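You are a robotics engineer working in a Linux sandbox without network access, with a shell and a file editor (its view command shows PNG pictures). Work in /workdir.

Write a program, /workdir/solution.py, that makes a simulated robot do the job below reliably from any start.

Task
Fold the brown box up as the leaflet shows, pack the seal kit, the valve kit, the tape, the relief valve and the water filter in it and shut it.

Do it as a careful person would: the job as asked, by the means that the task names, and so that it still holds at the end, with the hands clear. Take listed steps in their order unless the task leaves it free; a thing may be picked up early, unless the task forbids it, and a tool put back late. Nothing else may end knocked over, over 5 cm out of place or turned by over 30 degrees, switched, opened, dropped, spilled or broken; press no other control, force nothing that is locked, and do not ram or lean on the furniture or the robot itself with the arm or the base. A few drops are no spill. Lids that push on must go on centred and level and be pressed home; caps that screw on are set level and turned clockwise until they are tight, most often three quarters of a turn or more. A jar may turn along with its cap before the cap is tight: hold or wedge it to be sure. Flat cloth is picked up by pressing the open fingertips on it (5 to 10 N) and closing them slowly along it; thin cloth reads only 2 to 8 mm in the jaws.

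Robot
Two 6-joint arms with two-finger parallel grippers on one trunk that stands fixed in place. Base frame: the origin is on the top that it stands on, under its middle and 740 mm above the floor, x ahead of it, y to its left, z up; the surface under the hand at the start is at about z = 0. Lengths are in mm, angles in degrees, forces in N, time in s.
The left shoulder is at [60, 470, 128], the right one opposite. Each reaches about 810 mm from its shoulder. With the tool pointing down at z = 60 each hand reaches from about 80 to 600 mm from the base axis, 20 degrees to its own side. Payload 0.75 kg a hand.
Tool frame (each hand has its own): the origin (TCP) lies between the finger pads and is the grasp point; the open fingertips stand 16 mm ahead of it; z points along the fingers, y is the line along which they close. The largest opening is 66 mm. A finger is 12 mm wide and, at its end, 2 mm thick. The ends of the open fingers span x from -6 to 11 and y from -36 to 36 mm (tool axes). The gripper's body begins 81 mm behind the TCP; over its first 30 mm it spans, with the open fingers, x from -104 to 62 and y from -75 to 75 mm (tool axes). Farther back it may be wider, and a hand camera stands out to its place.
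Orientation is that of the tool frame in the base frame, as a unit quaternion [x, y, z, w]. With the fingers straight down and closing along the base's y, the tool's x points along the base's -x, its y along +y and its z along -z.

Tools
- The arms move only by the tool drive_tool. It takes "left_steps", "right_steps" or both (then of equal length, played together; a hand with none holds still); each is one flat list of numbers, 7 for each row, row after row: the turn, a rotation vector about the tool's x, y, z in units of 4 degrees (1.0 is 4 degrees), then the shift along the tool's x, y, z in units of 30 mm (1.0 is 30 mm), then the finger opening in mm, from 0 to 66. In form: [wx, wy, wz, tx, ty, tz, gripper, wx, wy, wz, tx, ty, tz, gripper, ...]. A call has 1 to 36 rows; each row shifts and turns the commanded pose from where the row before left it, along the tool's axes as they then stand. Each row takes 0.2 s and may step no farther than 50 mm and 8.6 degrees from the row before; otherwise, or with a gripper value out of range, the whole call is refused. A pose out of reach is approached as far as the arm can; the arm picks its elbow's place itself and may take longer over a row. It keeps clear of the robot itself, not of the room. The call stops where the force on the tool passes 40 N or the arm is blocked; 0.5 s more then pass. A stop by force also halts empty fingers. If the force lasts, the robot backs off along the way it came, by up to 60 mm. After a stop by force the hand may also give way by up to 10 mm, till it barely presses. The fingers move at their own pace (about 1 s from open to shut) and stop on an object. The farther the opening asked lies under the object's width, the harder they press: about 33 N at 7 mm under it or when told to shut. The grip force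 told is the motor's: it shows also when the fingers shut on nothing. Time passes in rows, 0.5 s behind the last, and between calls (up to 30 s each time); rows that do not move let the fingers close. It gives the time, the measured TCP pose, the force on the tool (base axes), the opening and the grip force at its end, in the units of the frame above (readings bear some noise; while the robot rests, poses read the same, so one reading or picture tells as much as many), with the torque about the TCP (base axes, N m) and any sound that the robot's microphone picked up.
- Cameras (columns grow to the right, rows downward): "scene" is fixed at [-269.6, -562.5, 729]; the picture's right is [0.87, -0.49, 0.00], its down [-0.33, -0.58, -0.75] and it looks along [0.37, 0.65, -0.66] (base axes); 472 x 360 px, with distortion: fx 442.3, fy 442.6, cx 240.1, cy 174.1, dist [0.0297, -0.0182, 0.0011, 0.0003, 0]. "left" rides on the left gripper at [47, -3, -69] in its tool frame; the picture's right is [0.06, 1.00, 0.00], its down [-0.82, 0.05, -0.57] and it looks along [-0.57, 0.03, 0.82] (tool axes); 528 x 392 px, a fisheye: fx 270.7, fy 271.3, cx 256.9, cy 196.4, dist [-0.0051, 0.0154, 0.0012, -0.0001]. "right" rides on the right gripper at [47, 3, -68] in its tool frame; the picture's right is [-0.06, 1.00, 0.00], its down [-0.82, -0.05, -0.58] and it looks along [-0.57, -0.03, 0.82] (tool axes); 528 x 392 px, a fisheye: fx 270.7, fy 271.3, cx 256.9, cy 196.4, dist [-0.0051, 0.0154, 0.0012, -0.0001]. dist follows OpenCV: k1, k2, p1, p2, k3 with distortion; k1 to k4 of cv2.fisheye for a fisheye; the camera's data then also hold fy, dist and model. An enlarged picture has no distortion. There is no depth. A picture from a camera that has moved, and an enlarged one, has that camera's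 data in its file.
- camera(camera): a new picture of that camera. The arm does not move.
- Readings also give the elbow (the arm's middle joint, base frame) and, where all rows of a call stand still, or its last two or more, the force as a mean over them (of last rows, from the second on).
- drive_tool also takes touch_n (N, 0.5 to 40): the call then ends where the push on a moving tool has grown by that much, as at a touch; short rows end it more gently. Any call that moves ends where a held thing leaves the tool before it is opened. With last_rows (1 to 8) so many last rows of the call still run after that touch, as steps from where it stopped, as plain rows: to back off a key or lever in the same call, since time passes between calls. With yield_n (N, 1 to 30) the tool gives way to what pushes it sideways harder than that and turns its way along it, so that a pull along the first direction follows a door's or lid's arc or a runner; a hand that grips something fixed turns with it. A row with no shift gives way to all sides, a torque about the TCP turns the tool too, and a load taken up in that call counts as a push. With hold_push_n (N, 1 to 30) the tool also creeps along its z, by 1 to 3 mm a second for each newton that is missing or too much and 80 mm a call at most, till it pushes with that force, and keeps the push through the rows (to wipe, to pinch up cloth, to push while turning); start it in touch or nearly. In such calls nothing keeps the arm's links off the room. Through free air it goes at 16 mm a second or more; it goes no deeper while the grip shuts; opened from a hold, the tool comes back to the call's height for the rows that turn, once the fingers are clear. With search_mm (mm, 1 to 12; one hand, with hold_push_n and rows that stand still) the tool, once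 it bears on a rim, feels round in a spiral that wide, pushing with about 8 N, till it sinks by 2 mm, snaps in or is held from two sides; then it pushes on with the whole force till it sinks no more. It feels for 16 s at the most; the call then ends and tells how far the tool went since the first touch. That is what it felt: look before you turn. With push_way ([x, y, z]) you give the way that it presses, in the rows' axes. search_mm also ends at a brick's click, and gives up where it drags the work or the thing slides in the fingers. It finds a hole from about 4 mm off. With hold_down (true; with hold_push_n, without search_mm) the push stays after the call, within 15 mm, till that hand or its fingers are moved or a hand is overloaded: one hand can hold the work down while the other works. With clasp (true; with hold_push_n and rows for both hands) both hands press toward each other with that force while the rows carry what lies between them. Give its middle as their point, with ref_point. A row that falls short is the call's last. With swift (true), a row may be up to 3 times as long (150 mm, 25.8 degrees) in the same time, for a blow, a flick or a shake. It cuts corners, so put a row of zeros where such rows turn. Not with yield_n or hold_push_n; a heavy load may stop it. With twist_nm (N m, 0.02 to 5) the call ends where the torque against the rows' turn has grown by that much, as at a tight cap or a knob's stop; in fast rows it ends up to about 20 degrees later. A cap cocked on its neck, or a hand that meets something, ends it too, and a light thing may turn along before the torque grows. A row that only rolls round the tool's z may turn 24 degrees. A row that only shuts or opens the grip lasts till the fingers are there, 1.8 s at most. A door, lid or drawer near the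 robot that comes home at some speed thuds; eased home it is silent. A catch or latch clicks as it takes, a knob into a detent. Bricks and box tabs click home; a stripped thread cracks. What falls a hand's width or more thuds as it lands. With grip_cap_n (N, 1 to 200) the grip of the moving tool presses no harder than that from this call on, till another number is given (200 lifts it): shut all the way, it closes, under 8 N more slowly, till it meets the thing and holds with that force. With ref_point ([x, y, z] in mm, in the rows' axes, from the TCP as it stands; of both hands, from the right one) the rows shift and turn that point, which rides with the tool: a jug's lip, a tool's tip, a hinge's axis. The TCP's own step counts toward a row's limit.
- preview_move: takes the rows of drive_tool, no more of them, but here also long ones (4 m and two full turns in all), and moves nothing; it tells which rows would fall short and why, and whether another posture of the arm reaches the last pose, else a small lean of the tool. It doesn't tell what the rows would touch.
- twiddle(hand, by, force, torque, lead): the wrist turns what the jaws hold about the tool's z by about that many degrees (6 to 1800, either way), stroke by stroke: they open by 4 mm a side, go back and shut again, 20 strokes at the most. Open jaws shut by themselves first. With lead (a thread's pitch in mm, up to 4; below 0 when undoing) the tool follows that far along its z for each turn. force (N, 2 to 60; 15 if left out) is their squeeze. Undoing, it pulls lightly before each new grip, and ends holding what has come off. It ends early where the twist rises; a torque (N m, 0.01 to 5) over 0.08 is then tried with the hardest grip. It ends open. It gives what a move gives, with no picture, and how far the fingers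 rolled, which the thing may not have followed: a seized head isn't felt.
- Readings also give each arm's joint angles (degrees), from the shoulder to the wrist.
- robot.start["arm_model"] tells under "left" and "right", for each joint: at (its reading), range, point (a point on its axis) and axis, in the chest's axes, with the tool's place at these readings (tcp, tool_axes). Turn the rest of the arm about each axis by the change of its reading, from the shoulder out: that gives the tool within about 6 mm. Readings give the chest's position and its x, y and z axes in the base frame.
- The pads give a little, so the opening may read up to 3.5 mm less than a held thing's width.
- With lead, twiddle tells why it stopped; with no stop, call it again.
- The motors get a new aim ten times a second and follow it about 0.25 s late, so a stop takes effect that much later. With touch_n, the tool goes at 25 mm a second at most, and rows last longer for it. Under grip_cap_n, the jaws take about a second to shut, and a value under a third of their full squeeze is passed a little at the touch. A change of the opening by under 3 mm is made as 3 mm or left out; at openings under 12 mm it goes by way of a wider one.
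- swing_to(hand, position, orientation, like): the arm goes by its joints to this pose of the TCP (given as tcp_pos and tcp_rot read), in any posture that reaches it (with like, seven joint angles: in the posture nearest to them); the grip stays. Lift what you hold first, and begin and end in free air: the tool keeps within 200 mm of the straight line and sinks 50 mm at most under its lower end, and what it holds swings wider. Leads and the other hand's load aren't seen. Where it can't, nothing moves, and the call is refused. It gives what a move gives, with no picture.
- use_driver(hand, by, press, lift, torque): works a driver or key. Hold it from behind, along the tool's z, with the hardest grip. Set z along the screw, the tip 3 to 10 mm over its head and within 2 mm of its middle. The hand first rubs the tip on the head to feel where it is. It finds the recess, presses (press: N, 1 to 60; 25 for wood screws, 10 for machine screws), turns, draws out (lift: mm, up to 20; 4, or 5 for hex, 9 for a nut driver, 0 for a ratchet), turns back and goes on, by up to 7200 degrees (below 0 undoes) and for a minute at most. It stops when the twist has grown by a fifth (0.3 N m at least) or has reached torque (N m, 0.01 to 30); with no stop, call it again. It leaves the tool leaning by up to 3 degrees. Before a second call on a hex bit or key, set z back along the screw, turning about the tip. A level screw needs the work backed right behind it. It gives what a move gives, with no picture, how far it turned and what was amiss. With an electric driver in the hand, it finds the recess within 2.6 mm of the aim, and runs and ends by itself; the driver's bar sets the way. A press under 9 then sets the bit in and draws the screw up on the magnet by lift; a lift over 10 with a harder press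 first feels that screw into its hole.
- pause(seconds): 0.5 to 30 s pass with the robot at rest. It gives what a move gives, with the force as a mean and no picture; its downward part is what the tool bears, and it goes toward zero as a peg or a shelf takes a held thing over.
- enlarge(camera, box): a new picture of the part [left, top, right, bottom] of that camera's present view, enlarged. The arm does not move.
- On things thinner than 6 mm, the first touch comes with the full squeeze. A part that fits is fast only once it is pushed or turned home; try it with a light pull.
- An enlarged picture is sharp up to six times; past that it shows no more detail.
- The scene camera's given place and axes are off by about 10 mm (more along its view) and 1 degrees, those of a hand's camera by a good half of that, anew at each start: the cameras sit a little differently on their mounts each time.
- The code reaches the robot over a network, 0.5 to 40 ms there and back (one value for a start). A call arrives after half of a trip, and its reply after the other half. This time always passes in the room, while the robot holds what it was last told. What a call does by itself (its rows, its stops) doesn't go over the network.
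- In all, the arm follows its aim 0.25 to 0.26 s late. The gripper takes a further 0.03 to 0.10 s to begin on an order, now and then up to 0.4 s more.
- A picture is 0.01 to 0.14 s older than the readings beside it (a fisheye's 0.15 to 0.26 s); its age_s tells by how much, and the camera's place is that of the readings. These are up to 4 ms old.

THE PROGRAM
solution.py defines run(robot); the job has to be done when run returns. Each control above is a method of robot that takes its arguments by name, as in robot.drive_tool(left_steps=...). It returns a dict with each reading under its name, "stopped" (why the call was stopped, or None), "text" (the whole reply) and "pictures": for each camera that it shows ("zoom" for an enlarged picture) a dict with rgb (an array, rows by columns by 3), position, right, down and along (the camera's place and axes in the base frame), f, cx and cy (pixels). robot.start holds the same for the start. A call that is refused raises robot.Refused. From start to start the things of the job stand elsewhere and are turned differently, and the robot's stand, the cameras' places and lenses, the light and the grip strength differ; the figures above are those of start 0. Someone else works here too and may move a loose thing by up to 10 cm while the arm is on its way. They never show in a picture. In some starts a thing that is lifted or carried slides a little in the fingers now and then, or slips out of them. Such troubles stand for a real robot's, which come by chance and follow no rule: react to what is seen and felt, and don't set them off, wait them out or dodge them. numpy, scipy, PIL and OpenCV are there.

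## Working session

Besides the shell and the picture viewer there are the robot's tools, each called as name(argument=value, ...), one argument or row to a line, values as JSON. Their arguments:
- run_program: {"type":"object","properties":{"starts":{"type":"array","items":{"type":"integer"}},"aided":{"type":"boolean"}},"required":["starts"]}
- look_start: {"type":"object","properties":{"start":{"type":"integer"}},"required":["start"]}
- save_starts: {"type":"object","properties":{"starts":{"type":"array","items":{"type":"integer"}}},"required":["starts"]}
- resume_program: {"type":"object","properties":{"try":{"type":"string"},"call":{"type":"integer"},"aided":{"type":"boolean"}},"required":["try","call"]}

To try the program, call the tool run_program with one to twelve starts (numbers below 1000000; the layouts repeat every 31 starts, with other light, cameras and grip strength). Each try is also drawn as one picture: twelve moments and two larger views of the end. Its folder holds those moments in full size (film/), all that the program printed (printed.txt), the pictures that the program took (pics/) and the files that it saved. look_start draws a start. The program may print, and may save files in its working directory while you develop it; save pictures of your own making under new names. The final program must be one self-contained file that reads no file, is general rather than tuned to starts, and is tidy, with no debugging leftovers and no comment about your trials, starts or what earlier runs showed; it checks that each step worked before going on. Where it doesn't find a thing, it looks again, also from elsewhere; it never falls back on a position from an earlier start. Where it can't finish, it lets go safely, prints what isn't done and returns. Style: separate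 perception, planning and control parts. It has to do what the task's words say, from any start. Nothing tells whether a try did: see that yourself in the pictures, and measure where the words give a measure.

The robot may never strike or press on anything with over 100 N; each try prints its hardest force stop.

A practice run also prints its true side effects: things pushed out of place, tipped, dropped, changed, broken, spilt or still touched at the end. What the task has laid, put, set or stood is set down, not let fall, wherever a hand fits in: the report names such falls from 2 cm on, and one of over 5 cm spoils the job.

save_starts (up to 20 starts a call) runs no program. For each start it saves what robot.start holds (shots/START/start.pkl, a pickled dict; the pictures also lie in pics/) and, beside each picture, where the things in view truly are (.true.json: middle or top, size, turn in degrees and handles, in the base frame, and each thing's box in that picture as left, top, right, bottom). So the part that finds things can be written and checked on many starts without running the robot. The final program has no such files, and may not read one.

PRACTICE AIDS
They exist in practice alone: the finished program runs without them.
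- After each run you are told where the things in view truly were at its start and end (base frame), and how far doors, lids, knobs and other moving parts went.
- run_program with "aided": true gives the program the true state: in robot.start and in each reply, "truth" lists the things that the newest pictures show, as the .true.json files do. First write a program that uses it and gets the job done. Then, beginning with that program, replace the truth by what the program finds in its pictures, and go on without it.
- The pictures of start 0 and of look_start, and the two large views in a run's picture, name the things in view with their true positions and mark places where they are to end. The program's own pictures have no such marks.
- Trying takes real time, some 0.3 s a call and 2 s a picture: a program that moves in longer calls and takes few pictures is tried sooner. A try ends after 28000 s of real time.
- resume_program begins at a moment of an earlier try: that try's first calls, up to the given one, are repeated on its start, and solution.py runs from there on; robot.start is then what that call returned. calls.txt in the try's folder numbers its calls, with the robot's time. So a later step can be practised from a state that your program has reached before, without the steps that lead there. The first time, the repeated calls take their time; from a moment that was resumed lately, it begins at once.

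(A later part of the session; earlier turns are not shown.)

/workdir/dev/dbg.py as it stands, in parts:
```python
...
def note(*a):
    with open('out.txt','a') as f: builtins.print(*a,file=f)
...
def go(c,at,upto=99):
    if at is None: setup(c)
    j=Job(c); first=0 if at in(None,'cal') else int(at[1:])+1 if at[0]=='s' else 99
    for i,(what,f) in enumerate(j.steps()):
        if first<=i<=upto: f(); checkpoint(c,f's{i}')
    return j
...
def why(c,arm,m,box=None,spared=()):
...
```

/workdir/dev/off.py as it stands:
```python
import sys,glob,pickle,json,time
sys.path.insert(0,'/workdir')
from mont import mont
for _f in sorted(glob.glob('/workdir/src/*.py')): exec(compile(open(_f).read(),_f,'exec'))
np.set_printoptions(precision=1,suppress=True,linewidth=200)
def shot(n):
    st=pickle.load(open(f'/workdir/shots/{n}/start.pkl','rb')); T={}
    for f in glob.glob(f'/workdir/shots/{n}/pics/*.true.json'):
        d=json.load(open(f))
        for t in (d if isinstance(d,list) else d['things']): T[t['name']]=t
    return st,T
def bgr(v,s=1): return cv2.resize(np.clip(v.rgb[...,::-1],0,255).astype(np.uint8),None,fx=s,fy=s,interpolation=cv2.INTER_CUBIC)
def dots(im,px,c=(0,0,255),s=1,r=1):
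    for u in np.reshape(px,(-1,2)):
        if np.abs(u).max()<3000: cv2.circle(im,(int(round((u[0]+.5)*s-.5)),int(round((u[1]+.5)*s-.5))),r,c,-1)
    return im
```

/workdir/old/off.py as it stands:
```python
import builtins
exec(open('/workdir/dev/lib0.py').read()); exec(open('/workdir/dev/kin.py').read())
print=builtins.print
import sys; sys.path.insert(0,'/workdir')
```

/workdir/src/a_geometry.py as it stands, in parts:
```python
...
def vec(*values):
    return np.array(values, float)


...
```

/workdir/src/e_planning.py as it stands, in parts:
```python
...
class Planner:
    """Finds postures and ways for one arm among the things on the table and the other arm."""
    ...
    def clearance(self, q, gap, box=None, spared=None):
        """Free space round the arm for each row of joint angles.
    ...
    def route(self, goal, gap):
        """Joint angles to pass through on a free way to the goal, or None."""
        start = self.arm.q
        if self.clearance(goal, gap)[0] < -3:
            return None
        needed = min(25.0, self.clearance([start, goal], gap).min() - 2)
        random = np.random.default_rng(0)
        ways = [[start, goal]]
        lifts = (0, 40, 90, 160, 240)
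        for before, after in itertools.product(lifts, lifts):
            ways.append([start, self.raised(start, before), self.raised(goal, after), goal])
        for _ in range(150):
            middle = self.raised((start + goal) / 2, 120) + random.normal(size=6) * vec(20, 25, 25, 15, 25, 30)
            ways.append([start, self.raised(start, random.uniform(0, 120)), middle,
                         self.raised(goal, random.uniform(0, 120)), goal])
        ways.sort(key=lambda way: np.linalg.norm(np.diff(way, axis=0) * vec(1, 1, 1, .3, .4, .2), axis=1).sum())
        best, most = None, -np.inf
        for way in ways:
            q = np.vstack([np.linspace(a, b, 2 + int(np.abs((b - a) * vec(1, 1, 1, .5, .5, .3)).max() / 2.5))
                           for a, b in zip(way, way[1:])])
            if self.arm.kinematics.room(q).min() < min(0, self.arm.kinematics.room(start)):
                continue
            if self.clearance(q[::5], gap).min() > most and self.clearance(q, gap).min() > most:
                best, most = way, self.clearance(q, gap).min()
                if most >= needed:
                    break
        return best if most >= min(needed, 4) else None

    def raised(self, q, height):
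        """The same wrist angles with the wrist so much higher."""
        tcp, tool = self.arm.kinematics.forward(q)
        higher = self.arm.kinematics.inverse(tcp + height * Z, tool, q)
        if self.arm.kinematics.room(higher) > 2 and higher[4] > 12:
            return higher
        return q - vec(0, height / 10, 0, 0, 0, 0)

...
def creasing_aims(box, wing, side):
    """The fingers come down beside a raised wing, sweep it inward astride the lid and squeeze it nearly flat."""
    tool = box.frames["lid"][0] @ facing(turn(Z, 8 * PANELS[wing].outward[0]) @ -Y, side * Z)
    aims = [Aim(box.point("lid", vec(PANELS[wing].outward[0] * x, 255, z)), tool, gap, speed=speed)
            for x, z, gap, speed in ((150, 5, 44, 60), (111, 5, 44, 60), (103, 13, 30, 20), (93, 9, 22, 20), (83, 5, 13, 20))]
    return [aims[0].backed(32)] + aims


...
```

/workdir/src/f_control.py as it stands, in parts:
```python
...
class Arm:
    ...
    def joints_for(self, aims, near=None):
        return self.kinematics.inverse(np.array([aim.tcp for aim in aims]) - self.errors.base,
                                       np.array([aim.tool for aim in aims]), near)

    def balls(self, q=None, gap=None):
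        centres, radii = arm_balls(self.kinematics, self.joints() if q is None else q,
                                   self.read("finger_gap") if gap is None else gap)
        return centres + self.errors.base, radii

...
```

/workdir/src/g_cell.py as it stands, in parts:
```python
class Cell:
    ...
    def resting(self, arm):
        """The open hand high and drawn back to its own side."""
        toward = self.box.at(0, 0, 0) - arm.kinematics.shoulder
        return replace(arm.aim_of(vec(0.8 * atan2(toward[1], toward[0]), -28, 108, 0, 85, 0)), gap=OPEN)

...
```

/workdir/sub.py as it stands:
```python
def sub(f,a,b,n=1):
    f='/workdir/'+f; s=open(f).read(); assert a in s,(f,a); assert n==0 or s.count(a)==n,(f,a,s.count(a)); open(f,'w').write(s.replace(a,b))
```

```bash
cd /workdir && cat src/f_control.py src/g_cell.py dev/dbg.py dev/e.py; cat ch.sh log.sh mk.sh
```

```text
# ======================================================================================
# Control
# ======================================================================================

class Link:
    """The calls to the robot, and its latest readings."""

    def __init__(self, robot):
        self.robot = robot
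        self.readings = robot.start

    def call(self, name, **arguments):
        try:
            reply = getattr(self.robot, name)(**arguments)
        except self.robot.Refused as refusal:
            raise Trouble(f"{name} was refused: {refusal}") from refusal
        if "left_tcp_pos" in reply:
            self.readings = reply
        return reply


class Arm:
    """Moves one hand to true poses, allowing for the errors, sag and friction of its soft joints."""

    WEIGHTS = vec(22.7, 14.2, 9.4, -1.7)                # N, to go with Kinematics.weight_levers
    SAG = vec(0, 0.14, 0.11, 0.3, 0.3, 0)               # degrees for each N m of weight
    GIVE = vec(0.7, 0.125, 0.135, 0.4, 0.8, 3.0)        # degrees for each N m of push
    LAG = vec(0.28, 0.38, 0.55, 0.18, 0.15, 0.35)       # degrees that friction holds a joint back
    LOADED_LAG = vec(0, 0.035, 0, 0, 0, 0)              # the same for each N m of weight

    def __init__(self, link, hand):
        self.link, self.hand = link, hand
        start = link.readings
        self.kinematics = Kinematics(start["arm_model"][hand], vec(*start["chest position"]))
        self.errors = ArmErrors()
        tcp, tool = self.read_pose()
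        camera = View(hand, start["pictures"][hand])
        self.mount = (camera.position - tcp) @ tool, tool.T @ camera.axes
        self.gap = OPEN
        self.restart()

    def restart(self):
        """Takes the arm as it stands. What the robot now holds as its command is known roughly only."""
        self.q = self.joints()
        self.aim = self.pose()
        self.lead, self.bias = np.zeros(6), np.zeros(6)
        self.commanded = self.command(self.q, ZERO, TIP)
        self.in_step = False

    def read(self, name):
        return self.link.readings[f"{self.hand}_{name}"]

    def read_pose(self):
        return vec(*self.read("tcp_pos")), Rotation.from_quat(self.read("tcp_rot")).as_matrix()

    def read_joints(self):
        rounded = np.array(self.read("joint angles"))[Kinematics.REAL_JOINTS] * self.kinematics.signs
        return self.kinematics.inverse(*self.read_pose(), rounded)

    def joints(self):
        return self.read_joints() + self.errors.joints

    def aim_of(self, q, contact=TIP):
        tcp, tool = self.kinematics.forward(q)
        return Aim(tcp + self.errors.base + tool @ contact, tool, contact=contact)

    def pose(self, contact=TIP):
        """Where the hand truly is."""
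        return self.aim_of(self.joints(), contact)

    def miss(self):
        """From the last aim to where its point truly is."""
        return self.pose(self.aim.contact).point - self.aim.point

    def joints_for(self, aims, near=None):
        return self.kinematics.inverse(np.array([aim.tcp for aim in aims]) - self.errors.base,
                                       np.array([aim.tool for aim in aims]), near)

    def balls(self, q=None, gap=None):
        centres, radii = arm_balls(self.kinematics, self.joints() if q is None else q,
                                   self.read("finger_gap") if gap is None else gap)
        return centres + self.errors.base, radii

    def command(self, q, force, contact):
        """The pose to ask for so that the joints come to rest at q and push with the force."""
        weight = self.kinematics.weight_levers(q) @ self.WEIGHTS
        return self.kinematics.forward(
            q - self.errors.joints - self.bias - self.SAG * weight
            + self.lead * (self.LAG + self.LOADED_LAG * np.abs(weight))
            + self.GIVE * self.kinematics.torques(q, contact, force))

    def advance(self, q, aim):
        """Takes one small step as commanded; gives its shift and turn in the tool's former axes."""
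        self.lead = np.clip(self.lead + (q - self.q) / 0.08, -1, 1)
        self.q, self.aim = q, aim
        self.gap = self.gap if aim.gap is None else aim.gap
        (tcp, tool), self.commanded = self.commanded, self.command(q, aim.force, aim.contact)
        return (self.commanded[0] - tcp) @ tool, to_rotvec(tool.T @ self.commanded[1])

    def step_counts(self, aims, speed):
        """How many rows it takes from aim to aim at so many mm a second."""
        counts = []
        for last, aim in zip([self.aim] + aims, aims):
            pace = aim.speed or speed
            counts.append(1 + int(max(np.linalg.norm(aim.point - last.tcp - last.tool @ aim.contact) / (0.2 * pace),
                                      np.linalg.norm(to_rotvec(last.tool.T @ aim.tool)) / min(7.0, 0.3 * pace),
                                      np.linalg.norm(aim.force - last.force) / 6)))
        return counts

    def steps_along(self, aims, speed=60.0, counts=None):
        """Steps that run straight from aim to aim."""
        steps = []
        for last, aim, count in zip([self.aim] + aims, aims, counts or self.step_counts(aims, speed)):
            start, twist = last.tcp + last.tool @ aim.contact, to_rotvec(last.tool.T @ aim.tool)
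            for share in np.arange(1, count + 1) / count:
                steps.append(replace(aim, point=start + share * (aim.point - start),
                                     tool=last.tool @ from_rotvec(share * twist),
                                     force=last.force + share * (aim.force - last.force)))
        joints = self.joints_for(steps, self.q)
        if self.kinematics.room(joints).min() < min(0, self.kinematics.room(self.q)) - 1:
            raise Trouble(f"the {self.hand} arm does not reach")
        return list(zip(joints, steps))

    def steps_through(self, way, gap=None):
        """Steps that run through a list of joint angles, easing in and out."""
        way = np.array(way)
        change = np.abs(np.diff(way, axis=0))
        length = np.r_[0, np.cumsum(np.linalg.norm(change / vec(4.5, 5, 7, 8, 9, 8), axis=1) + 1e-6)]
        pace = np.ones(int(length[-1]) + 3)
        pace[[0, -2, -1]] = 0.5, 0.6, 0.25
        along = np.cumsum(pace) / pace.sum() * length[-1]
        joints = np.array([np.interp(along, length, way[:, k]) for k in range(6)]).T
        return [(q, replace(self.aim_of(q), gap=gap)) for q in joints]

    def follow(self, aims, speed=60.0, rest=0, **options):
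        return play({self: self.steps_along(aims, speed)}, rest, **options)

    def shift(self, by, speed=60.0, rest=0, **changes):
        return self.follow([self.aim.moved(by, **changes)], speed, rest)

    def grip(self, gap, **options):
        """Moves the fingers only; gives the opening that they come to."""
        play({self: [(self.q, replace(self.aim, gap=gap))]}, **options)
        return self.read("finger_gap")

    def trim(self):
        """In free air: takes what the joints are still off by into all further commands."""
        off = self.joints() - self.q
        self.bias = np.clip(self.bias + 0.8 * off, -1.5, 1.5)
        self.q = self.joints()

    def swing(self, q):
        """Goes there by the robot's own joint move, after which its command is known exactly."""
        self.lead, self.bias = np.sign(q - self.q), np.zeros(6)
        tcp, tool = self.command(q, ZERO, TIP)
        like = np.insert(q * self.kinematics.signs, 2, 0)
        reply = self.link.call("swing_to", hand=self.hand, position=tcp.tolist(), like=like.tolist(),
                               orientation=Rotation.from_matrix(tool).as_quat().tolist())
        self.q, self.aim, self.commanded, self.in_step = q, self.aim_of(q), (tcp, tool), True
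        if reply["stopped"]:
            self.restart()
            raise Trouble(reply["stopped"])


def play(steps, rest=0, carrying=False, **options):
    """Runs steps for one arm or for both together, then so many still rows; gives the replies' text.

    Card that comes free of the fingers stops the robot. Unless it was `carrying`, the steps go on.
    """
    link, count = next(iter(steps)).link, max(map(len, steps.values())) + rest
    steps = {arm: own + own[-1:] * (count - len(own)) for arm, own in steps.items()}
    rows, step_of_row = {arm: [] for arm in steps}, []
    for index in range(count):
        moves = {arm: arm.advance(*own[index]) for arm, own in steps.items()}
        parts = 1 + int(max(max(np.linalg.norm(shift) / 48, np.linalg.norm(twist) / 8.4)
                            for shift, twist in moves.values()))
        step_of_row += [index] * parts
        for arm, (shift, twist) in moves.items():
            rows[arm] += [[*(twist / parts / 4), *(shift / parts / 30 @ from_rotvec(twist * k / parts)), arm.gap]
                          for k in range(parts)]
    text = ""
    for first in range(0, len(step_of_row), 36):
        batch = {f"{arm.hand}_steps": np.ravel(own[first:first + 36]).tolist() for arm, own in rows.items()}
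        reply = link.call("drive_tool", **batch, **options)
        text, stopped = text + reply["text"], reply["stopped"]
        if not stopped and "out of reach" not in reply["text"]:
            continue
        for arm in rows:
            arm.restart()
        if "left the tool" not in (stopped or ""):
            raise Trouble(stopped or "a move fell short")
        if carrying:
            raise Trouble("a thing has slipped from the fingers")
        index = step_of_row[first + int(re.search(r"row (\d+)", reply["text"]).group(1)) - 1]
        return text + play({arm: own[index:] for arm, own in steps.items()}, **options)
    return text


def together(ways, speed=60.0):
    """Takes both hands through equally many aims, so that they reach each pair at the same time."""
    counts = np.max([arm.step_counts(aims, speed) for arm, aims in ways.items()], 0).tolist()
    return play({arm: arm.steps_along(aims, counts=counts) for arm, aims in ways.items()})


class Cell:
    """Both arms, the cameras and what is known of the table."""

    def __init__(self, robot):
        self.link = Link(robot)
        self.arms = {hand: Arm(self.link, hand) for hand in ("left", "right")}
        self.room = Room([arm.kinematics.shoulder for arm in self.arms.values()])
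        self.colour = CardColour()
        self.scene = View("scene", robot.start["pictures"]["scene"])

    @property
    def box(self):
        return self.room.box

    def other(self, arm):
        return self.arms["left" if arm.hand == "right" else "right"]

    def assess(self, arm, motions, boxes=None, spared=()):
        return Planner(arm, self.room).assess(motions, boxes or [self.box], spared)

    def choose(self, arm, styles, motion, spared=()):
        """The style of a motion that suits an arm best while the other one stays where it is."""
        merits = [Planner(arm, self.room, self.other(arm).balls()).assess([motion(style)], [self.box], spared)[0][0]
                  for style in styles]
        note("merit", round(max(merits), 1), styles[np.argmax(merits)])
        if max(merits) < -6:
            raise Trouble(f"the {arm.hand} hand has no room to work")
        return styles[np.argmax(merits)]

    def travel(self, goals):
        """Takes one arm or both through free air to their aims, by way of their rest if need be."""
        for arm, aim in goals.items():
            if aim.gap is not None and aim.gap < arm.gap - 10:
                arm.grip(aim.gap)
        if not (self.try_travel(goals)
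                or self.try_travel({arm: self.resting(arm) for arm in goals}) and self.try_travel(goals)):
            raise Trouble("an arm has no free way")
        for arm in goals:
            if not arm.in_step:
                arm.swing(arm.q)

    def try_travel(self, goals):
        """Moves the arms together if they can, else in turn; tells whether there was a way."""
        joints = {arm: arm.joints_for([aim])[0] for arm, aim in goals.items()}
        gaps = {arm: max(arm.read("finger_gap"), aim.gap or 0) for arm, aim in goals.items()}

        def steps(arm, other_balls=None):
            way = Planner(arm, self.room, other_balls).route(joints[arm], gaps[arm])
            return way and arm.steps_through(way, goals[arm].gap)

        for arm in goals:
            arm.bias = np.zeros(6)
        if len(goals) == 2:
            both = {arm: steps(arm) for arm in goals}
            if all(both.values()) and self.pass_freely(both, gaps):
                play(both)
                return True
        for first in goals:
            second = self.other(first)
            plan = {first: steps(first, second.balls())}
            if plan[first] and second in goals:
                plan[second] = steps(second, first.balls(joints[first], gaps[first]))
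            if all(plan.values()):
                for arm, own in plan.items():
                    play({arm: own})
                return True
        return False

    @staticmethod
    def pass_freely(steps, gaps):
        apart = []
        for index in range(max(map(len, steps.values()))):
            (centres, radii), (other_centres, other_radii) = (
                arm.balls(own[min(index, len(own) - 1)][0], gaps[arm]) for arm, own in steps.items())
            apart.append((cdist(centres, other_centres) - radii[:, None] - other_radii).min())
        return min(apart) > max(8, min(35, apart[0] - 2, apart[-1] - 2))

    def look(self, arm):
        """A picture by the hand's camera, with that camera's true place."""
        view = View(arm.hand, self.link.call("camera", camera=arm.hand)["pictures"][arm.hand])
        view.joints = arm.read_joints()
        view.position, view.axes = arm.errors.camera_place(arm.kinematics, view)
        view.hands = self.hand_balls()
        return view

    def wait(self, seconds=0.5):
        return self.link.call("pause", seconds=seconds)["text"]

    def hand_balls(self):
        return tuple(np.concatenate(parts) for parts in zip(*(arm.balls() for arm in self.arms.values())))

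    def zoom(self, point, width):
        """An enlarged picture by the scene camera of so many mm round a point."""
        scene = self.scene
        half = vec(0.5, 0.38) * width * scene.focal / np.linalg.norm(point - scene.position)
        size = vec(*scene.rgb.shape[1::-1])
        middle = np.clip(scene.project(point), np.minimum(half, size / 2), np.maximum(size - half, size / 2))
        corners = np.r_[np.maximum(middle - half, 0), np.minimum(middle + half, size)]
        reply = self.link.call("enlarge", camera="scene", box=corners.astype(int).tolist())
        view = View("scene", reply["pictures"]["zoom"])
        view.position, view.axes = scene.position, scene.axes @ scene.told[1].T @ view.axes
        view.hands = self.hand_balls()
        return view

    def resting(self, arm):
        """The open hand high and drawn back to its own side."""
        toward = self.box.at(0, 0, 0) - arm.kinematics.shoulder
        return replace(arm.aim_of(vec(0.8 * atan2(toward[1], toward[0]), -28, 108, 0, 85, 0)), gap=OPEN)

    def rest(self):
        self.travel({arm: self.resting(arm) for arm in self.arms.values()})

    def find_blank(self):
        box, seen = search_blank(self.scene, self.colour, vec(120, 0), 320, range(0, 360, 6))
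        self.colour.learn(self.scene, box)
        box, seen = search_blank(self.scene, self.colour, vec(box.x, box.y), 40, box.yaw + np.arange(-6, 7, 2))
        self.room.box, _ = fit_box([self.scene], box, self.colour, {"x": 10, "y": 10, "yaw": 3}, (6, 3))
        self.back, self.front = sorted(self.arms.values(), key=lambda arm: -box.local(arm.kinematics.shoulder)[1])

    def calibrate(self):
        """Learns the errors of arms and cameras from pictures of the flat blank."""
        postures = []
        for arm, end in ((self.back, 1), (self.front, -1)):
            targets = [self.box.at(x, end * y, 0) for x in (-110, 0, 110) for y in (-30, 60, 130)]
            postures.append(spread_out(Planner(arm, self.room).lookouts(arm.mount, targets, (170, 260), 900), 5))
        views = []
        for pair in zip(*postures):
            goals = {arm: arm.aim_of(q) for arm, q in zip((self.back, self.front), pair)}
            crowded = Planner(self.back, self.room, self.front.balls(pair[1])).clearance(pair[0], OPEN)[0] < 40
            for lookers in ([[arm] for arm in goals] if crowded else [goals]):
                try:
                    self.travel({arm: goals[arm] if arm in lookers else self.resting(arm) for arm in goals})
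                except Trouble:
                    continue
                self.wait()
                views += [self.look(arm) for arm in lookers]
        errors = {}
        for hand, arm in self.arms.items():
            shift, contrast = camera_shift([view for view in views if view.camera == hand], arm.mount)
            errors[hand] = ArmErrors(np.r_[np.zeros(9), shift, ZERO])
        for view in views:
            view.position, view.axes = errors[view.camera].camera_place(self.arms[view.camera].kinematics, view)
        sightings = [(view, align_view(view, self.box, self.colour)) for view in views]
        errors, self.room.box, miss = fit_arm_errors(
            {hand: arm.kinematics for hand, arm in self.arms.items()},
            [(view, edges) for view, edges in sightings if len(edges[0]) > 50], errors, self.box)
        note("calib", [len(edges[0]) for _, edges in sightings], round(miss, 2))
        for hand, arm in self.arms.items():
            arm.errors = errors[hand]
        self.rest()
        self.scene = View("scene", self.link.call("camera", camera="scene")["pictures"]["scene"])
        self.scene.hands = self.hand_balls()
        align_view(self.scene, self.box, self.colour)

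    def measure(self, doubtful=(), loose=(), slack=5.0):
        """Looks with all cameras where the box is. `doubtful` creases may stand at any angle."""
        self.wait()
        views = [self.look(arm) for arm in self.arms.values()] + [self.zoom(self.box.at(0, 30, 30), 560)]
        box = self.box
        for name in doubtful:
            box = scan_crease(views, box, self.colour, name, range(0, 121, 4))
        spreads = {"x": slack, "y": slack, "yaw": slack / 2.5, **dict.fromkeys([*doubtful, *loose], 5.0)}
        self.room.box, _ = fit_box(views, box, self.colour, spreads)

import pickle,time,os,traceback,builtins
np.set_printoptions(precision=1,suppress=True,linewidth=200)
T={}; LOG=[]; CALLS=[0]; CELL=[None]; PICS=[]; SEEN=[]
def note(*a):
    with open('out.txt','a') as f: builtins.print(*a,file=f)
def _truth(r):
    if 'truth' in r: SEEN[:]=[t['name'].replace('brown box ','') for t in r['truth']]
    for t in r.get('truth',[]): T[t['name'].replace('brown box ','')]=t
_call=Link.call
def _dcall(self,name,**k):
    r=_call(self,name,**k); CALLS[0]+=1; _truth(r); c=CELL[0]
    if 'left_tcp_pos' in r:
        extra=[l for l in r['text'].split('\n') if l and not l.startswith(('time','left_','right_','chest','left joints','right joints','stops so far'))]
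        if extra and 'DRY' not in globals(): note('  !',[e[:230] for e in extra])
        if c and name=='drive_tool': LOG.append({h:(a.read_joints(),a.kinematics.inverse(*a.commanded,a.q),a.lead.copy(),a.aim.force,a.kinematics.weight_levers(a.q),len(k.get(h+'_steps',[]))//7,a.read('wrist_force')) for h,a in c.arms.items()})
    return r
Link.call=_dcall
def _wrapview(f):
    def g(self,*a,**k):
        v=f(self,*a,**k); d=dict(v.__dict__); d['rgb']=np.round(v.rgb).astype(np.uint8); b=self.room.box
        PICS.append((d,(b.x,b.y,b.yaw,dict(b.angles)),dict(T),list(SEEN),CALLS[0])); return v
    return g
Cell.look=_wrapview(Cell.look); Cell.zoom=_wrapview(Cell.zoom)
NAMES={'front':'front wall','rim':'wall top','inner':'inner wall','back':'back wall','flap':'lid flap','left wing':'left lid wing','right wing':'right lid wing'}
def true_angles(): return {n:T[NAMES.get(n,n)]['now'] for n in HINGES if NAMES.get(n,n) in T}
def true_box():
    b=T['brown box']; return Box(*b['centre'][:2],b['yaw']).folded(true_angles())
def short(n): return ''.join(w[0] for w in n.split()) if ' ' in n else n
def state():
    if 'brown box' not in T: return ''
    b=T['brown box']
    return f"[{b['centre'][0]:.0f} {b['centre'][1]:.0f} {b['yaw']:.0f}"+(f" t{b['tilt']}" if b.get('tilt') else '')+"] "+' '.join(f"{short(n)}{'=' if NAMES.get(n,n) in SEEN else '~'}{a:.0f}" for n,a in true_angles().items() if abs(a)>.5)
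def show(arm,tag='',only=None):
    c=CELL[0]; B=c.box; s=state()
    if only: s=' '.join(w for w in s.split() if w[0] in '[-0123456789t' or w.replace('~','=').split('=')[0] in only.split())
    f=lambda v:' '.join(f'{x:.1f}' for x in v)
    note(f"{str(tag):6} #{CALLS[0]} {arm.hand[0]} ({f(B.local(arm.pose(arm.aim.contact).point))}) e({f(arm.miss()@B.axes)}) F({' '.join(f'{x:.0f}' for x in vec(*arm.read('wrist_force'))@B.axes)}) g{arm.read('finger_gap'):.0f}",s)
def key(r): return '_'.join(f'{v:.0f}' for v in r['left_tcp_pos']+r['right_tcp_pos'])
def _plain(o):
    if type(o).__module__==Box.__module__: return {'__c':type(o).__name__,'d':{k:_plain(v) for k,v in o.__dict__.items() if k not in('link','front','back','frames')}}
    if isinstance(o,dict): return {k:_plain(v) for k,v in o.items()}
    if isinstance(o,list): return [_plain(v) for v in o]
    return o
def _live(o):
    if isinstance(o,dict) and '__c' in o:
        x=object.__new__(globals()[o['__c']]); x.__dict__.update({k:_live(v) for k,v in o['d'].items()}); return x
    if isinstance(o,dict): return {k:_live(v) for k,v in o.items()}
    if isinstance(o,list): return [_live(v) for v in o]
    return o
def checkpoint(c,name):
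    r=c.link.call('pause',seconds=0.5); note('CHECKPOINT',name,'call',CALLS[0],'t',r['time'],state())
    os.makedirs('/tmp/ck',exist_ok=True)
    pickle.dump((name,CALLS[0],_plain(c),c.front.hand,dict(T),np.r_[r['left_tcp_pos'],r['right_tcp_pos'],r['time']]),open(f"/tmp/ck/{r['time']:.1f}_{key(r)}.pkl",'wb'))
def restore(robot):
    import glob
    r=robot.start; k=np.r_[r['time'],r['left_tcp_pos'],r['right_tcp_pos']]
    f=min(glob.glob('/tmp/ck/*.pkl'),key=lambda f:np.abs(np.array([float(x) for x in f[8:-4].split('_')])-k).sum()-1e-6*os.path.getmtime(f))
    name,CALLS[0],p,fh,t,_=pickle.load(open(f,'rb')); T.update(t); c=_live(p); c.link=Link(robot)
    for a in c.arms.values(): a.link=c.link
    c.front=c.arms[fh]; c.back=c.other(c.front); note('RESUMED',name,f,k); return c,name
def aided_room(c):
    for n,a in(('box leaflet','leaflet'),('spares board','board')):
        if n in T: setattr(c.room,a,Placed(*T[n]['centre'][:2],T[n]['yaw']))
    if c.room.leaflet is None and abs(wrap(c.box.yaw))<90: c.room.leaflet=Placed(385,85,-90)
def run(robot):
    t=time.time(); _truth(robot.start)
    try:
        if robot.start['time']<1: c,name=Cell(robot),None
        else: c,name=restore(robot)
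        CELL[0]=c; exp(c,name)
    except Exception: note('EXC',' < '.join(f'{f.name}:{f.lineno}' for f in traceback.extract_tb(__import__('sys').exc_info()[2])[::-1]),traceback.format_exc().strip().split(chr(10))[-1])
    finally:
        pickle.dump((LOG,PICS),open('log.pkl','wb')); note('real',round(time.time()-t),'cpu',round(time.process_time()),state())
def setup(c):
    c.find_blank(); aided_room(c)
    for a in c.arms.values(): a.swing(Planner(a,c.room).raised(a.q,30))
    c.rest()
    c.zoom(vec(200,0,0),1500); aided_room(c)
    c.calibrate(); aided_room(c); c.off=vec(c.box.x,c.box.y,c.box.yaw)-vec(*T['brown box']['centre'][:2],T['brown box']['yaw'])
    checkpoint(c,'cal')
def inst():
    if 'DRY' in globals(): return int(os.environ.get('I',0))
    for i in range(99):
        try: os.mkdir(f'/tmp/inst/{i}'); note('instance',i); return i
        except FileExistsError: pass
_measure=Cell.measure
USE_TRUTH=True
def _dmeasure(c,doubtful=(),loose=(),*a,**k):
    if 'DRY' in globals(): return
    r=_measure(c,doubtful,loose,*a,**k); b=c.box; ta=true_angles()
    d=vec(b.x,b.y,b.yaw)-vec(*T['brown box']['centre'][:2],T['brown box']['yaw'])-c.off; d[2]=wrap(d[2])
    note(f"meas #{CALLS[0]} t{c.link.readings['time']:.0f}",d,*[f"{short(n)} {b.angles[n]:.0f}/{ta.get(n,-99):.0f}" for n in (*doubtful,*loose)])
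    bad={n:ta[n] for n in (*doubtful,*loose) if NAMES.get(n,n) in SEEN and abs(ta[n]-b.angles[n])>6}
    if USE_TRUTH and bad: note('  BAD',bad); c.room.box=b.folded(bad)
    return r
Cell.measure=_dmeasure
def go(c,at,upto=99):
    if at is None: setup(c)
    j=Job(c); first=0 if at in(None,'cal') else int(at[1:])+1 if at[0]=='s' else 99
    for i,(what,f) in enumerate(j.steps()):
        if first<=i<=upto: f(); checkpoint(c,f's{i}')
    return j
def peek(c,arm,tag,at=(0,-40,30),w=380,only=None):
    c.zoom(c.box.at(*at),w); show(arm,tag,only)
def why(c,arm,m,box=None,spared=()):
    P=Planner(arm,c.room); box=box or c.box; out=[]
    for q,aim in zip(arm.joints_for(m),m):
        ce,ra=arm.balls(q,aim.gap or 0); nf=2*len(FINGER_BALLS)
        box=aim.box or box; oc,orr=c.other(arm).balls()
        d={'other':(cdist(ce,oc)-orr).min(1)-5-ra,'thing':c.room.things_distance(ce)-ra,'room':c.room.distance(ce)-ra,'plinth':(c.room.plinth_distance(ce)-ra)[:-LINK_BALLS],'box':np.r_[box.distance(ce[:nf],spared)+8,box.distance(ce[nf:])]-ra,'table':np.r_[np.full(nf,99),ce[nf:,2]]-ra}
        k=min(d,key=lambda k:d[k].min()); e=P.ease(q[None])[0]
        out.append((f"{k}{d[k].argmin()}:{d[k].min():.0f}" if d[k].min()<18 else '.')+(f"/e{e:.0f}" if e<-2 else ''))
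    note('why',arm.hand[0],*out)
_ts=Job.take_stand
def _dts(self,styles,motion,panel,spots,boxes,spared,*a):
    if os.environ.get('WHY'):
        for s in styles[:int(os.environ['WHY'])]:
            for arm in(self.cell.back,self.cell.front): why(self.cell,arm,motion(s),boxes[0])
    return _ts(self,styles,motion,panel,spots,boxes,spared,*a)
Job.take_stand=_dts
_ch=Cell.choose
def _dch(c,arm,styles,motion,spared=()):
    if os.environ.get('CH'):
        for s in styles[:int(os.environ['CH'])]: note(s); why(c,arm,motion(s),None,spared)
    return _ch(c,arm,styles,motion,spared)
Cell.choose=_dch
def exp(c,at):
    j=go(c,at)
#!/bin/bash
# dry-runs layout $1 and shows the choices made after checkpoint $2
cd /workdir; CH=${CH:-18} L=99000 python3 dry.py $1 | awk '/CHECKPOINT '$2' /{f=1} f' | cut -c1-150 | awk '/^why/{print p, $0; next} /^(\(|-?[0-9]$)/{p=$0; next} {print}'
#!/bin/bash
# prints out.txt of every start of the newest run (or run $1)
cd /workdir; n=${1:-$(ls runs | tail -1 | cut -d_ -f1)}; date +%H:%M
for d in runs/${n}_*; do echo "### $d"; grep -v -E "${X:-^calib}" $d/out.txt | grep -E "${G:-.}" | cut -c1-${W:-170} | tail -${N:-60}; done
cd /workdir; cat src/*.py dev/dbg.py dev/e.py > solution.py; rm -rf /tmp/inst; mkdir -m 777 /tmp/inst
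```

```bash
cd /workdir && sed -i 's/turn(Z, 8 \* PANELS\[wing\].outward\[0\]) @ -Y/turn(Z, -8 * PANELS[wing].outward[0]) @ -Y/' src/e_planning.py && ./mk.sh && ./ch.sh 17 s10; sed -n 1,60p src/a_geometry.py; cat dry.py | head -70
```

```text
CHECKPOINT s10 275
0 why l . box37:1 box37:1 box37:3 box37:5 box37:6 box37:8 box37:9 . box37:13 box37:5 box37:7 box37:6 box37:5
1 why l . box39:17 . . ./e-100 . . box32:14 . . . box34:18 box34:13 box34:11
merit -1.9 0
CHECKPOINT s11 302
0 why l . box39:17 ./e-100 . . . . box36:14 . . . box34:18 box34:13 box34:11
1 why l . box37:1 box37:1 box37:3 box37:5 box37:6 box37:8 box37:9 . box37:13 box37:5 box37:7 box37:6 box37:5
merit -1.7 1
CHECKPOINT s12 334
(0, 0, 40) why l . . . . . . other44:12/e-100
(0, 0, 30) why l . . . . . . .
(0, 0, 20) why l . . . . . . .
(0, 1, 40) why l . . . . . . other44:12/e-100
(0, 1, 30) why l . . . . . . .
(0, 1, 20) why l . . . . . . .
(-40, 0, 40) why l . . . . . . ./e-100
(-40, 0, 30) why l . . . . . . .
(-40, 0, 20) why l . . . . . . .
(-40, 1, 40) why l . . . . . . ./e-100
(-40, 1, 30) why l . . . . . . .
(-40, 1, 20) why l . . . . . . .
(40, 0, 40) why l . . . . . . ./e-100
(40, 0, 30) why l . . . . . . .
(40, 0, 20) why l . . . . . . .
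(40, 1, 40) why l . . . . . . ./e-100
(40, 1, 30) why l . . . . . . .
(40, 1, 20) why l . . . . . . .
merit 16.8 (40, 1, 30)
CHECKPOINT s13 348
real 11 cpu 13 [73 154 4] 

"""Folds a flat roll-front mailer box, packs five spares into it and shuts it.

The file has five parts: models (arm, hand and box), perception, planning, control and the job.
Lengths are in mm, angles in degrees, forces in N.
"""
import itertools
import re
from dataclasses import dataclass, field, replace
from functools import cached_property, partial

import cv2
import numpy as np
from scipy.optimize import least_squares, minimize
from scipy.spatial.distance import cdist
from scipy.spatial.transform import Rotation


class Trouble(Exception):
    """A step did not work."""


# ======================================================================================
# Models
# ======================================================================================

X, Y, Z = np.eye(3)
ZERO = np.zeros(3)
DOWN = np.diag([-1.0, 1.0, -1.0])       # tool pointing down, closing along y
TIP = np.array([3.0, 0.0, 16.0])        # middle of the fingertips, in the tool frame
OPEN = 66.0


def vec(*values):
    return np.array(values, float)


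def unit(v):
    v = np.asarray(v, float)
    return v / np.maximum(np.linalg.norm(v, axis=-1, keepdims=True), 1e-12)


def sin(degrees):
    return np.sin(np.radians(degrees))


def cos(degrees):
    return np.cos(np.radians(degrees))


def atan2(y, x):
    return np.degrees(np.arctan2(y, x))


def wrap(degrees, period=360.0):
    return (degrees + period / 2) % period - period / 2


def turn(axis, degrees):
    """Rotation matrices about a unit axis, one for each angle."""
    k = np.array([[0, -axis[2], axis[1]], [axis[2], 0, -axis[0]], [-axis[1], axis[0], 0]])
import sys,os
exec(open('/workdir/dev/off.py').read())
exec(compile(open('/workdir/solution.py').read(),'/workdir/solution.py','exec'))
_d='/tmp/dry'+os.environ.get('D',''); os.makedirs(_d,exist_ok=True); os.chdir(_d)
class R:
    class Refused(Exception): pass
    def __init__(s,st):
        s.start=st; s.r=dict(st); s.K={h:Kinematics(st['arm_model'][h],vec(*st['chest position'])) for h in('left','right')}; s.c={}
    def put(s,h,p,Rm,q=None):
        K=s.K[h]; s.c[h]=p,Rm; q=K.inverse(p,Rm,np.array(q or s.r[h+'_joint angles'])[K.REAL_JOINTS]*K.signs); q=q+Arm.SAG*(K.weight_levers(q)@Arm.WEIGHTS); p,Rm=K.forward(q)
        s.r[h+'_tcp_pos']=list(p); s.r[h+'_tcp_rot']=list(Rotation.from_matrix(Rm).as_quat()); s.r[h+'_joint angles']=list(np.insert(q*K.signs,2,0))
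    def out(s,t=0): s.r['time']+=t+.5; return dict(s.r,text='click click',stopped=None)
    def drive_tool(s,**k):
        n=0
        for h in('left','right'):
            for i,w in enumerate(np.reshape(k.get(h+'_steps',[]),(-1,7))):
                assert np.linalg.norm(w[:3])*4<8.6 and np.linalg.norm(w[3:6])*30<50
                p,Rm=s.c[h]; s.put(h,p+Rm@w[3:6]*30,Rm@from_rotvec(w[:3]*4)); s.r[h+'_finger_gap']=max(w[6],5.5); n=i+1
        return s.out(n*.2)
    def swing_to(s,hand,position,orientation,like=None):
        s.put(hand,np.array(position),Rotation.from_quat(orientation).as_matrix(),like); return s.out(1)
    def pause(s,**k): return s.out()
    def camera(s,camera): return {'pictures':s.start['pictures']}
    def enlarge(s,**k): return {'pictures':{'zoom':s.start['pictures']['scene']}}
def _cal(c): c.room.box=true_box()
Cell.calibrate=_cal
checkpoint=lambda c,n: note('CHECKPOINT',n,round(c.link.readings['time']))
DRY=True
for n in sys.argv[1:]:
    st,tr=shot(n); st['truth']=list(tr.values()); T.clear(); open('out.txt','w'); run(R(st))
    print('==',n,''.join(l[:200] for l in open('out.txt') if ' #' not in l or os.environ.get('V'))[-int(os.environ.get('L',1500)):])
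```

```bash
cd /workdir && cat dryall.sh; time ./dryall.sh $(seq 0 30) 2>&1 | cut -c1-220
```

```text
#!/bin/bash
# dry-runs the given layouts (default all) and prints, per layout, the best pair merits, berths and any exception
cd /workdir; all=(${@:-$(seq 0 30)}); h=$(( (${#all[@]}+1)/2 ))
(D=a L=99999 python3 dry.py ${all[@]:0:$h} > /tmp/a.txt & D=b L=99999 python3 dry.py ${all[@]:$h} > /tmp/b.txt; wait)
cat /tmp/a.txt /tmp/b.txt | awk '/^==/{printf "\n%s:",$2} /^pair|^slide|^merit/{if($2>-50&&$2<'${M:-11}')printf " %s@%s",$2,s} /^CHECK/{s=$2} /^berth/{if($NF<14)printf " b%s",$NF} /^EXC/{printf " %s",substr($0,1,200)}' | grep -v ':$'; echo

0: b0 7.9@s7 -1.9@s10 -1.9@s11
1: -1.9@s10 -1.8@s11
2: -1.9@s10 -1.8@s11
3: b9 EXC travel:1284 < raise_back:1637 < go:1866 < exp:1893 < run:1835 Trouble: an arm has no free way
4: -1.8@s10 -2.3@s11
5: -1.9@s10 -1.8@s11
6: -1.9@s10 -1.8@s11
7: 10.5@s13 -1.9@s10 -1.8@s11
8: b7 9.4@s8 -2.0@s10 -2.0@s11
9: b8 -1.9@s10 -1.9@s11
10: 10.1@s7 -1.8@s10 -2.1@s11
11: -1.9@s10 -1.8@s11
12: b9 -1.8@s10 -1.7@s11
13: b8 -1.8@s10 -2.2@s11
14: b8 10.6@s7 -1.8@s10 -1.7@s11
15: b12 -2.0@s10 -2.1@s11
16: -1.9@s10 -1.8@s11
17: b3 -1.9@s10 -1.7@s11
18: b6 -1.9@s10 -1.8@s11
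19: 8.0@s13 b4 -1.9@s10 -1.7@s11
20: b13 -1.9@s10 -1.9@s11
21: b9 -1.8@s10 -1.7@s11
22: b12 -1.8@s10 -1.6@s11
23: b9 -1.9@s10 -1.8@s11
24: b11 -1.9@s10 -1.8@s11
25: b3 -1.9@s10 -1.7@s11
26: b10 -1.9@s10 -1.8@s11
27: -1.8@s10 -1.7@s11
28: -1.8@s10 -1.6@s11
29: -1.8@s10 -2.1@s11
30: b8 -1.9@s10 -1.9@s11

real	3m1.333s
user	5m32.293s
sys	0m17.375s
```

```bash
cd /workdir && sed -n 1637p solution.py; ./ch.sh 3 s8 | head -40
```

```text
        cell.travel({folder: cell.resting(folder)})
CHECKPOINT s8 227
pair 15.1 14.5 16.4
CHECKPOINT s9 249
EXC travel:1284 < raise_back:1637 < go:1866 < exp:1893 < run:1835 Trouble: an arm has no free way
real 12 cpu 13 [88 169 15] 
```

```bash
cd /workdir && cat > dev/e.py <<'E'
def exp(c,at):
    j=go(c,at,9)
    a=c.back; P=Planner(a,c.room,c.front.balls()); g=a.joints_for([c.resting(a)])[0]
    note(P.clearance([a.q,g],66), a.q, g, c.box)
    why(c,a,[a.aim,c.resting(a)])
    for h in (20,40,90,160): note(P.clearance(P.raised(a.q,h),66))
E
./mk.sh; L=900 python3 dry.py 3; cat > dev/e.py <<'E'
def exp(c,at):
    j=go(c,at)
E
./mk.sh
```

```text
== 3 CHECKPOINT cal 8
pair 16.5 16.4 16.3
CHECKPOINT s0 36
berth [148.  204.5  -3. ] 14
way [118.  186.8   6. ] 14
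slide 17.2
CHECKPOINT s1 46
pair 16.4 16.3 16.2
CHECKPOINT s2 75
pair 15.0 14.3 17.5
CHECKPOINT s3 98
pair 16.2 15.8 17.9
CHECKPOINT s4 123
pair 16.9 16.6 17.9
CHECKPOINT s5 147
pair 16.4 16.2 16.2
CHECKPOINT s6 173
berth [170. 190.   0.] 14
way [159.  197.2  -1.5] 14
slide 16.8
pair 16.0 15.9 15.7
CHECKPOINT s7 213
berth [165.   28.5   6. ] 9
way [167.5 109.2   6. ] 9
slide 12.7
CHECKPOINT s8 227
pair 15.1 14.5 16.4
CHECKPOINT s9 249
[ 9.6 82.9] [-84.7  10.1 105.8   9.5  58.7 120.8] [-61.3 -28.  108.    0.   85.    0. ] Box(x=np.float64(165.0), y=np.float64(28.5), yaw=np.float64(6.0), angles={'front': 90, 'rim': 82, 'inner': 98, 'why l other37:10 .
[1.3]
[1.7]
[25.4]
[38.1]
real 9 cpu 10 [88 169 15] 
```

```bash
cd /workdir && python3 - <<'E'
from sub import sub
sub('src/e_planning.py','''            middle = self.raised((start + goal) / 2, 120) + random.normal(size=6) * vec(20, 25, 25, 15, 25, 30)
            ways.append([start, self.raised(start, random.uniform(0, 120)), middle,
                         self.raised(goal, random.uniform(0, 120)), goal])
''','''            between = np.array([self.raised(start, random.uniform(0, 120)), self.raised((start + goal) / 2, 120),
                                self.raised(goal, random.uniform(0, 120))])
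            between += random.normal(size=(3, 6)) * np.outer((0.2, 1, 0.2), (20, 25, 25, 15, 25, 30))
            ways.append([start, *between, goal])
''')
E
./mk.sh; ./dryall.sh 3 17
```

```text
3: b9 -1.9@s10 -1.7@s11
17: b3 -1.9@s10 -1.7@s11
```

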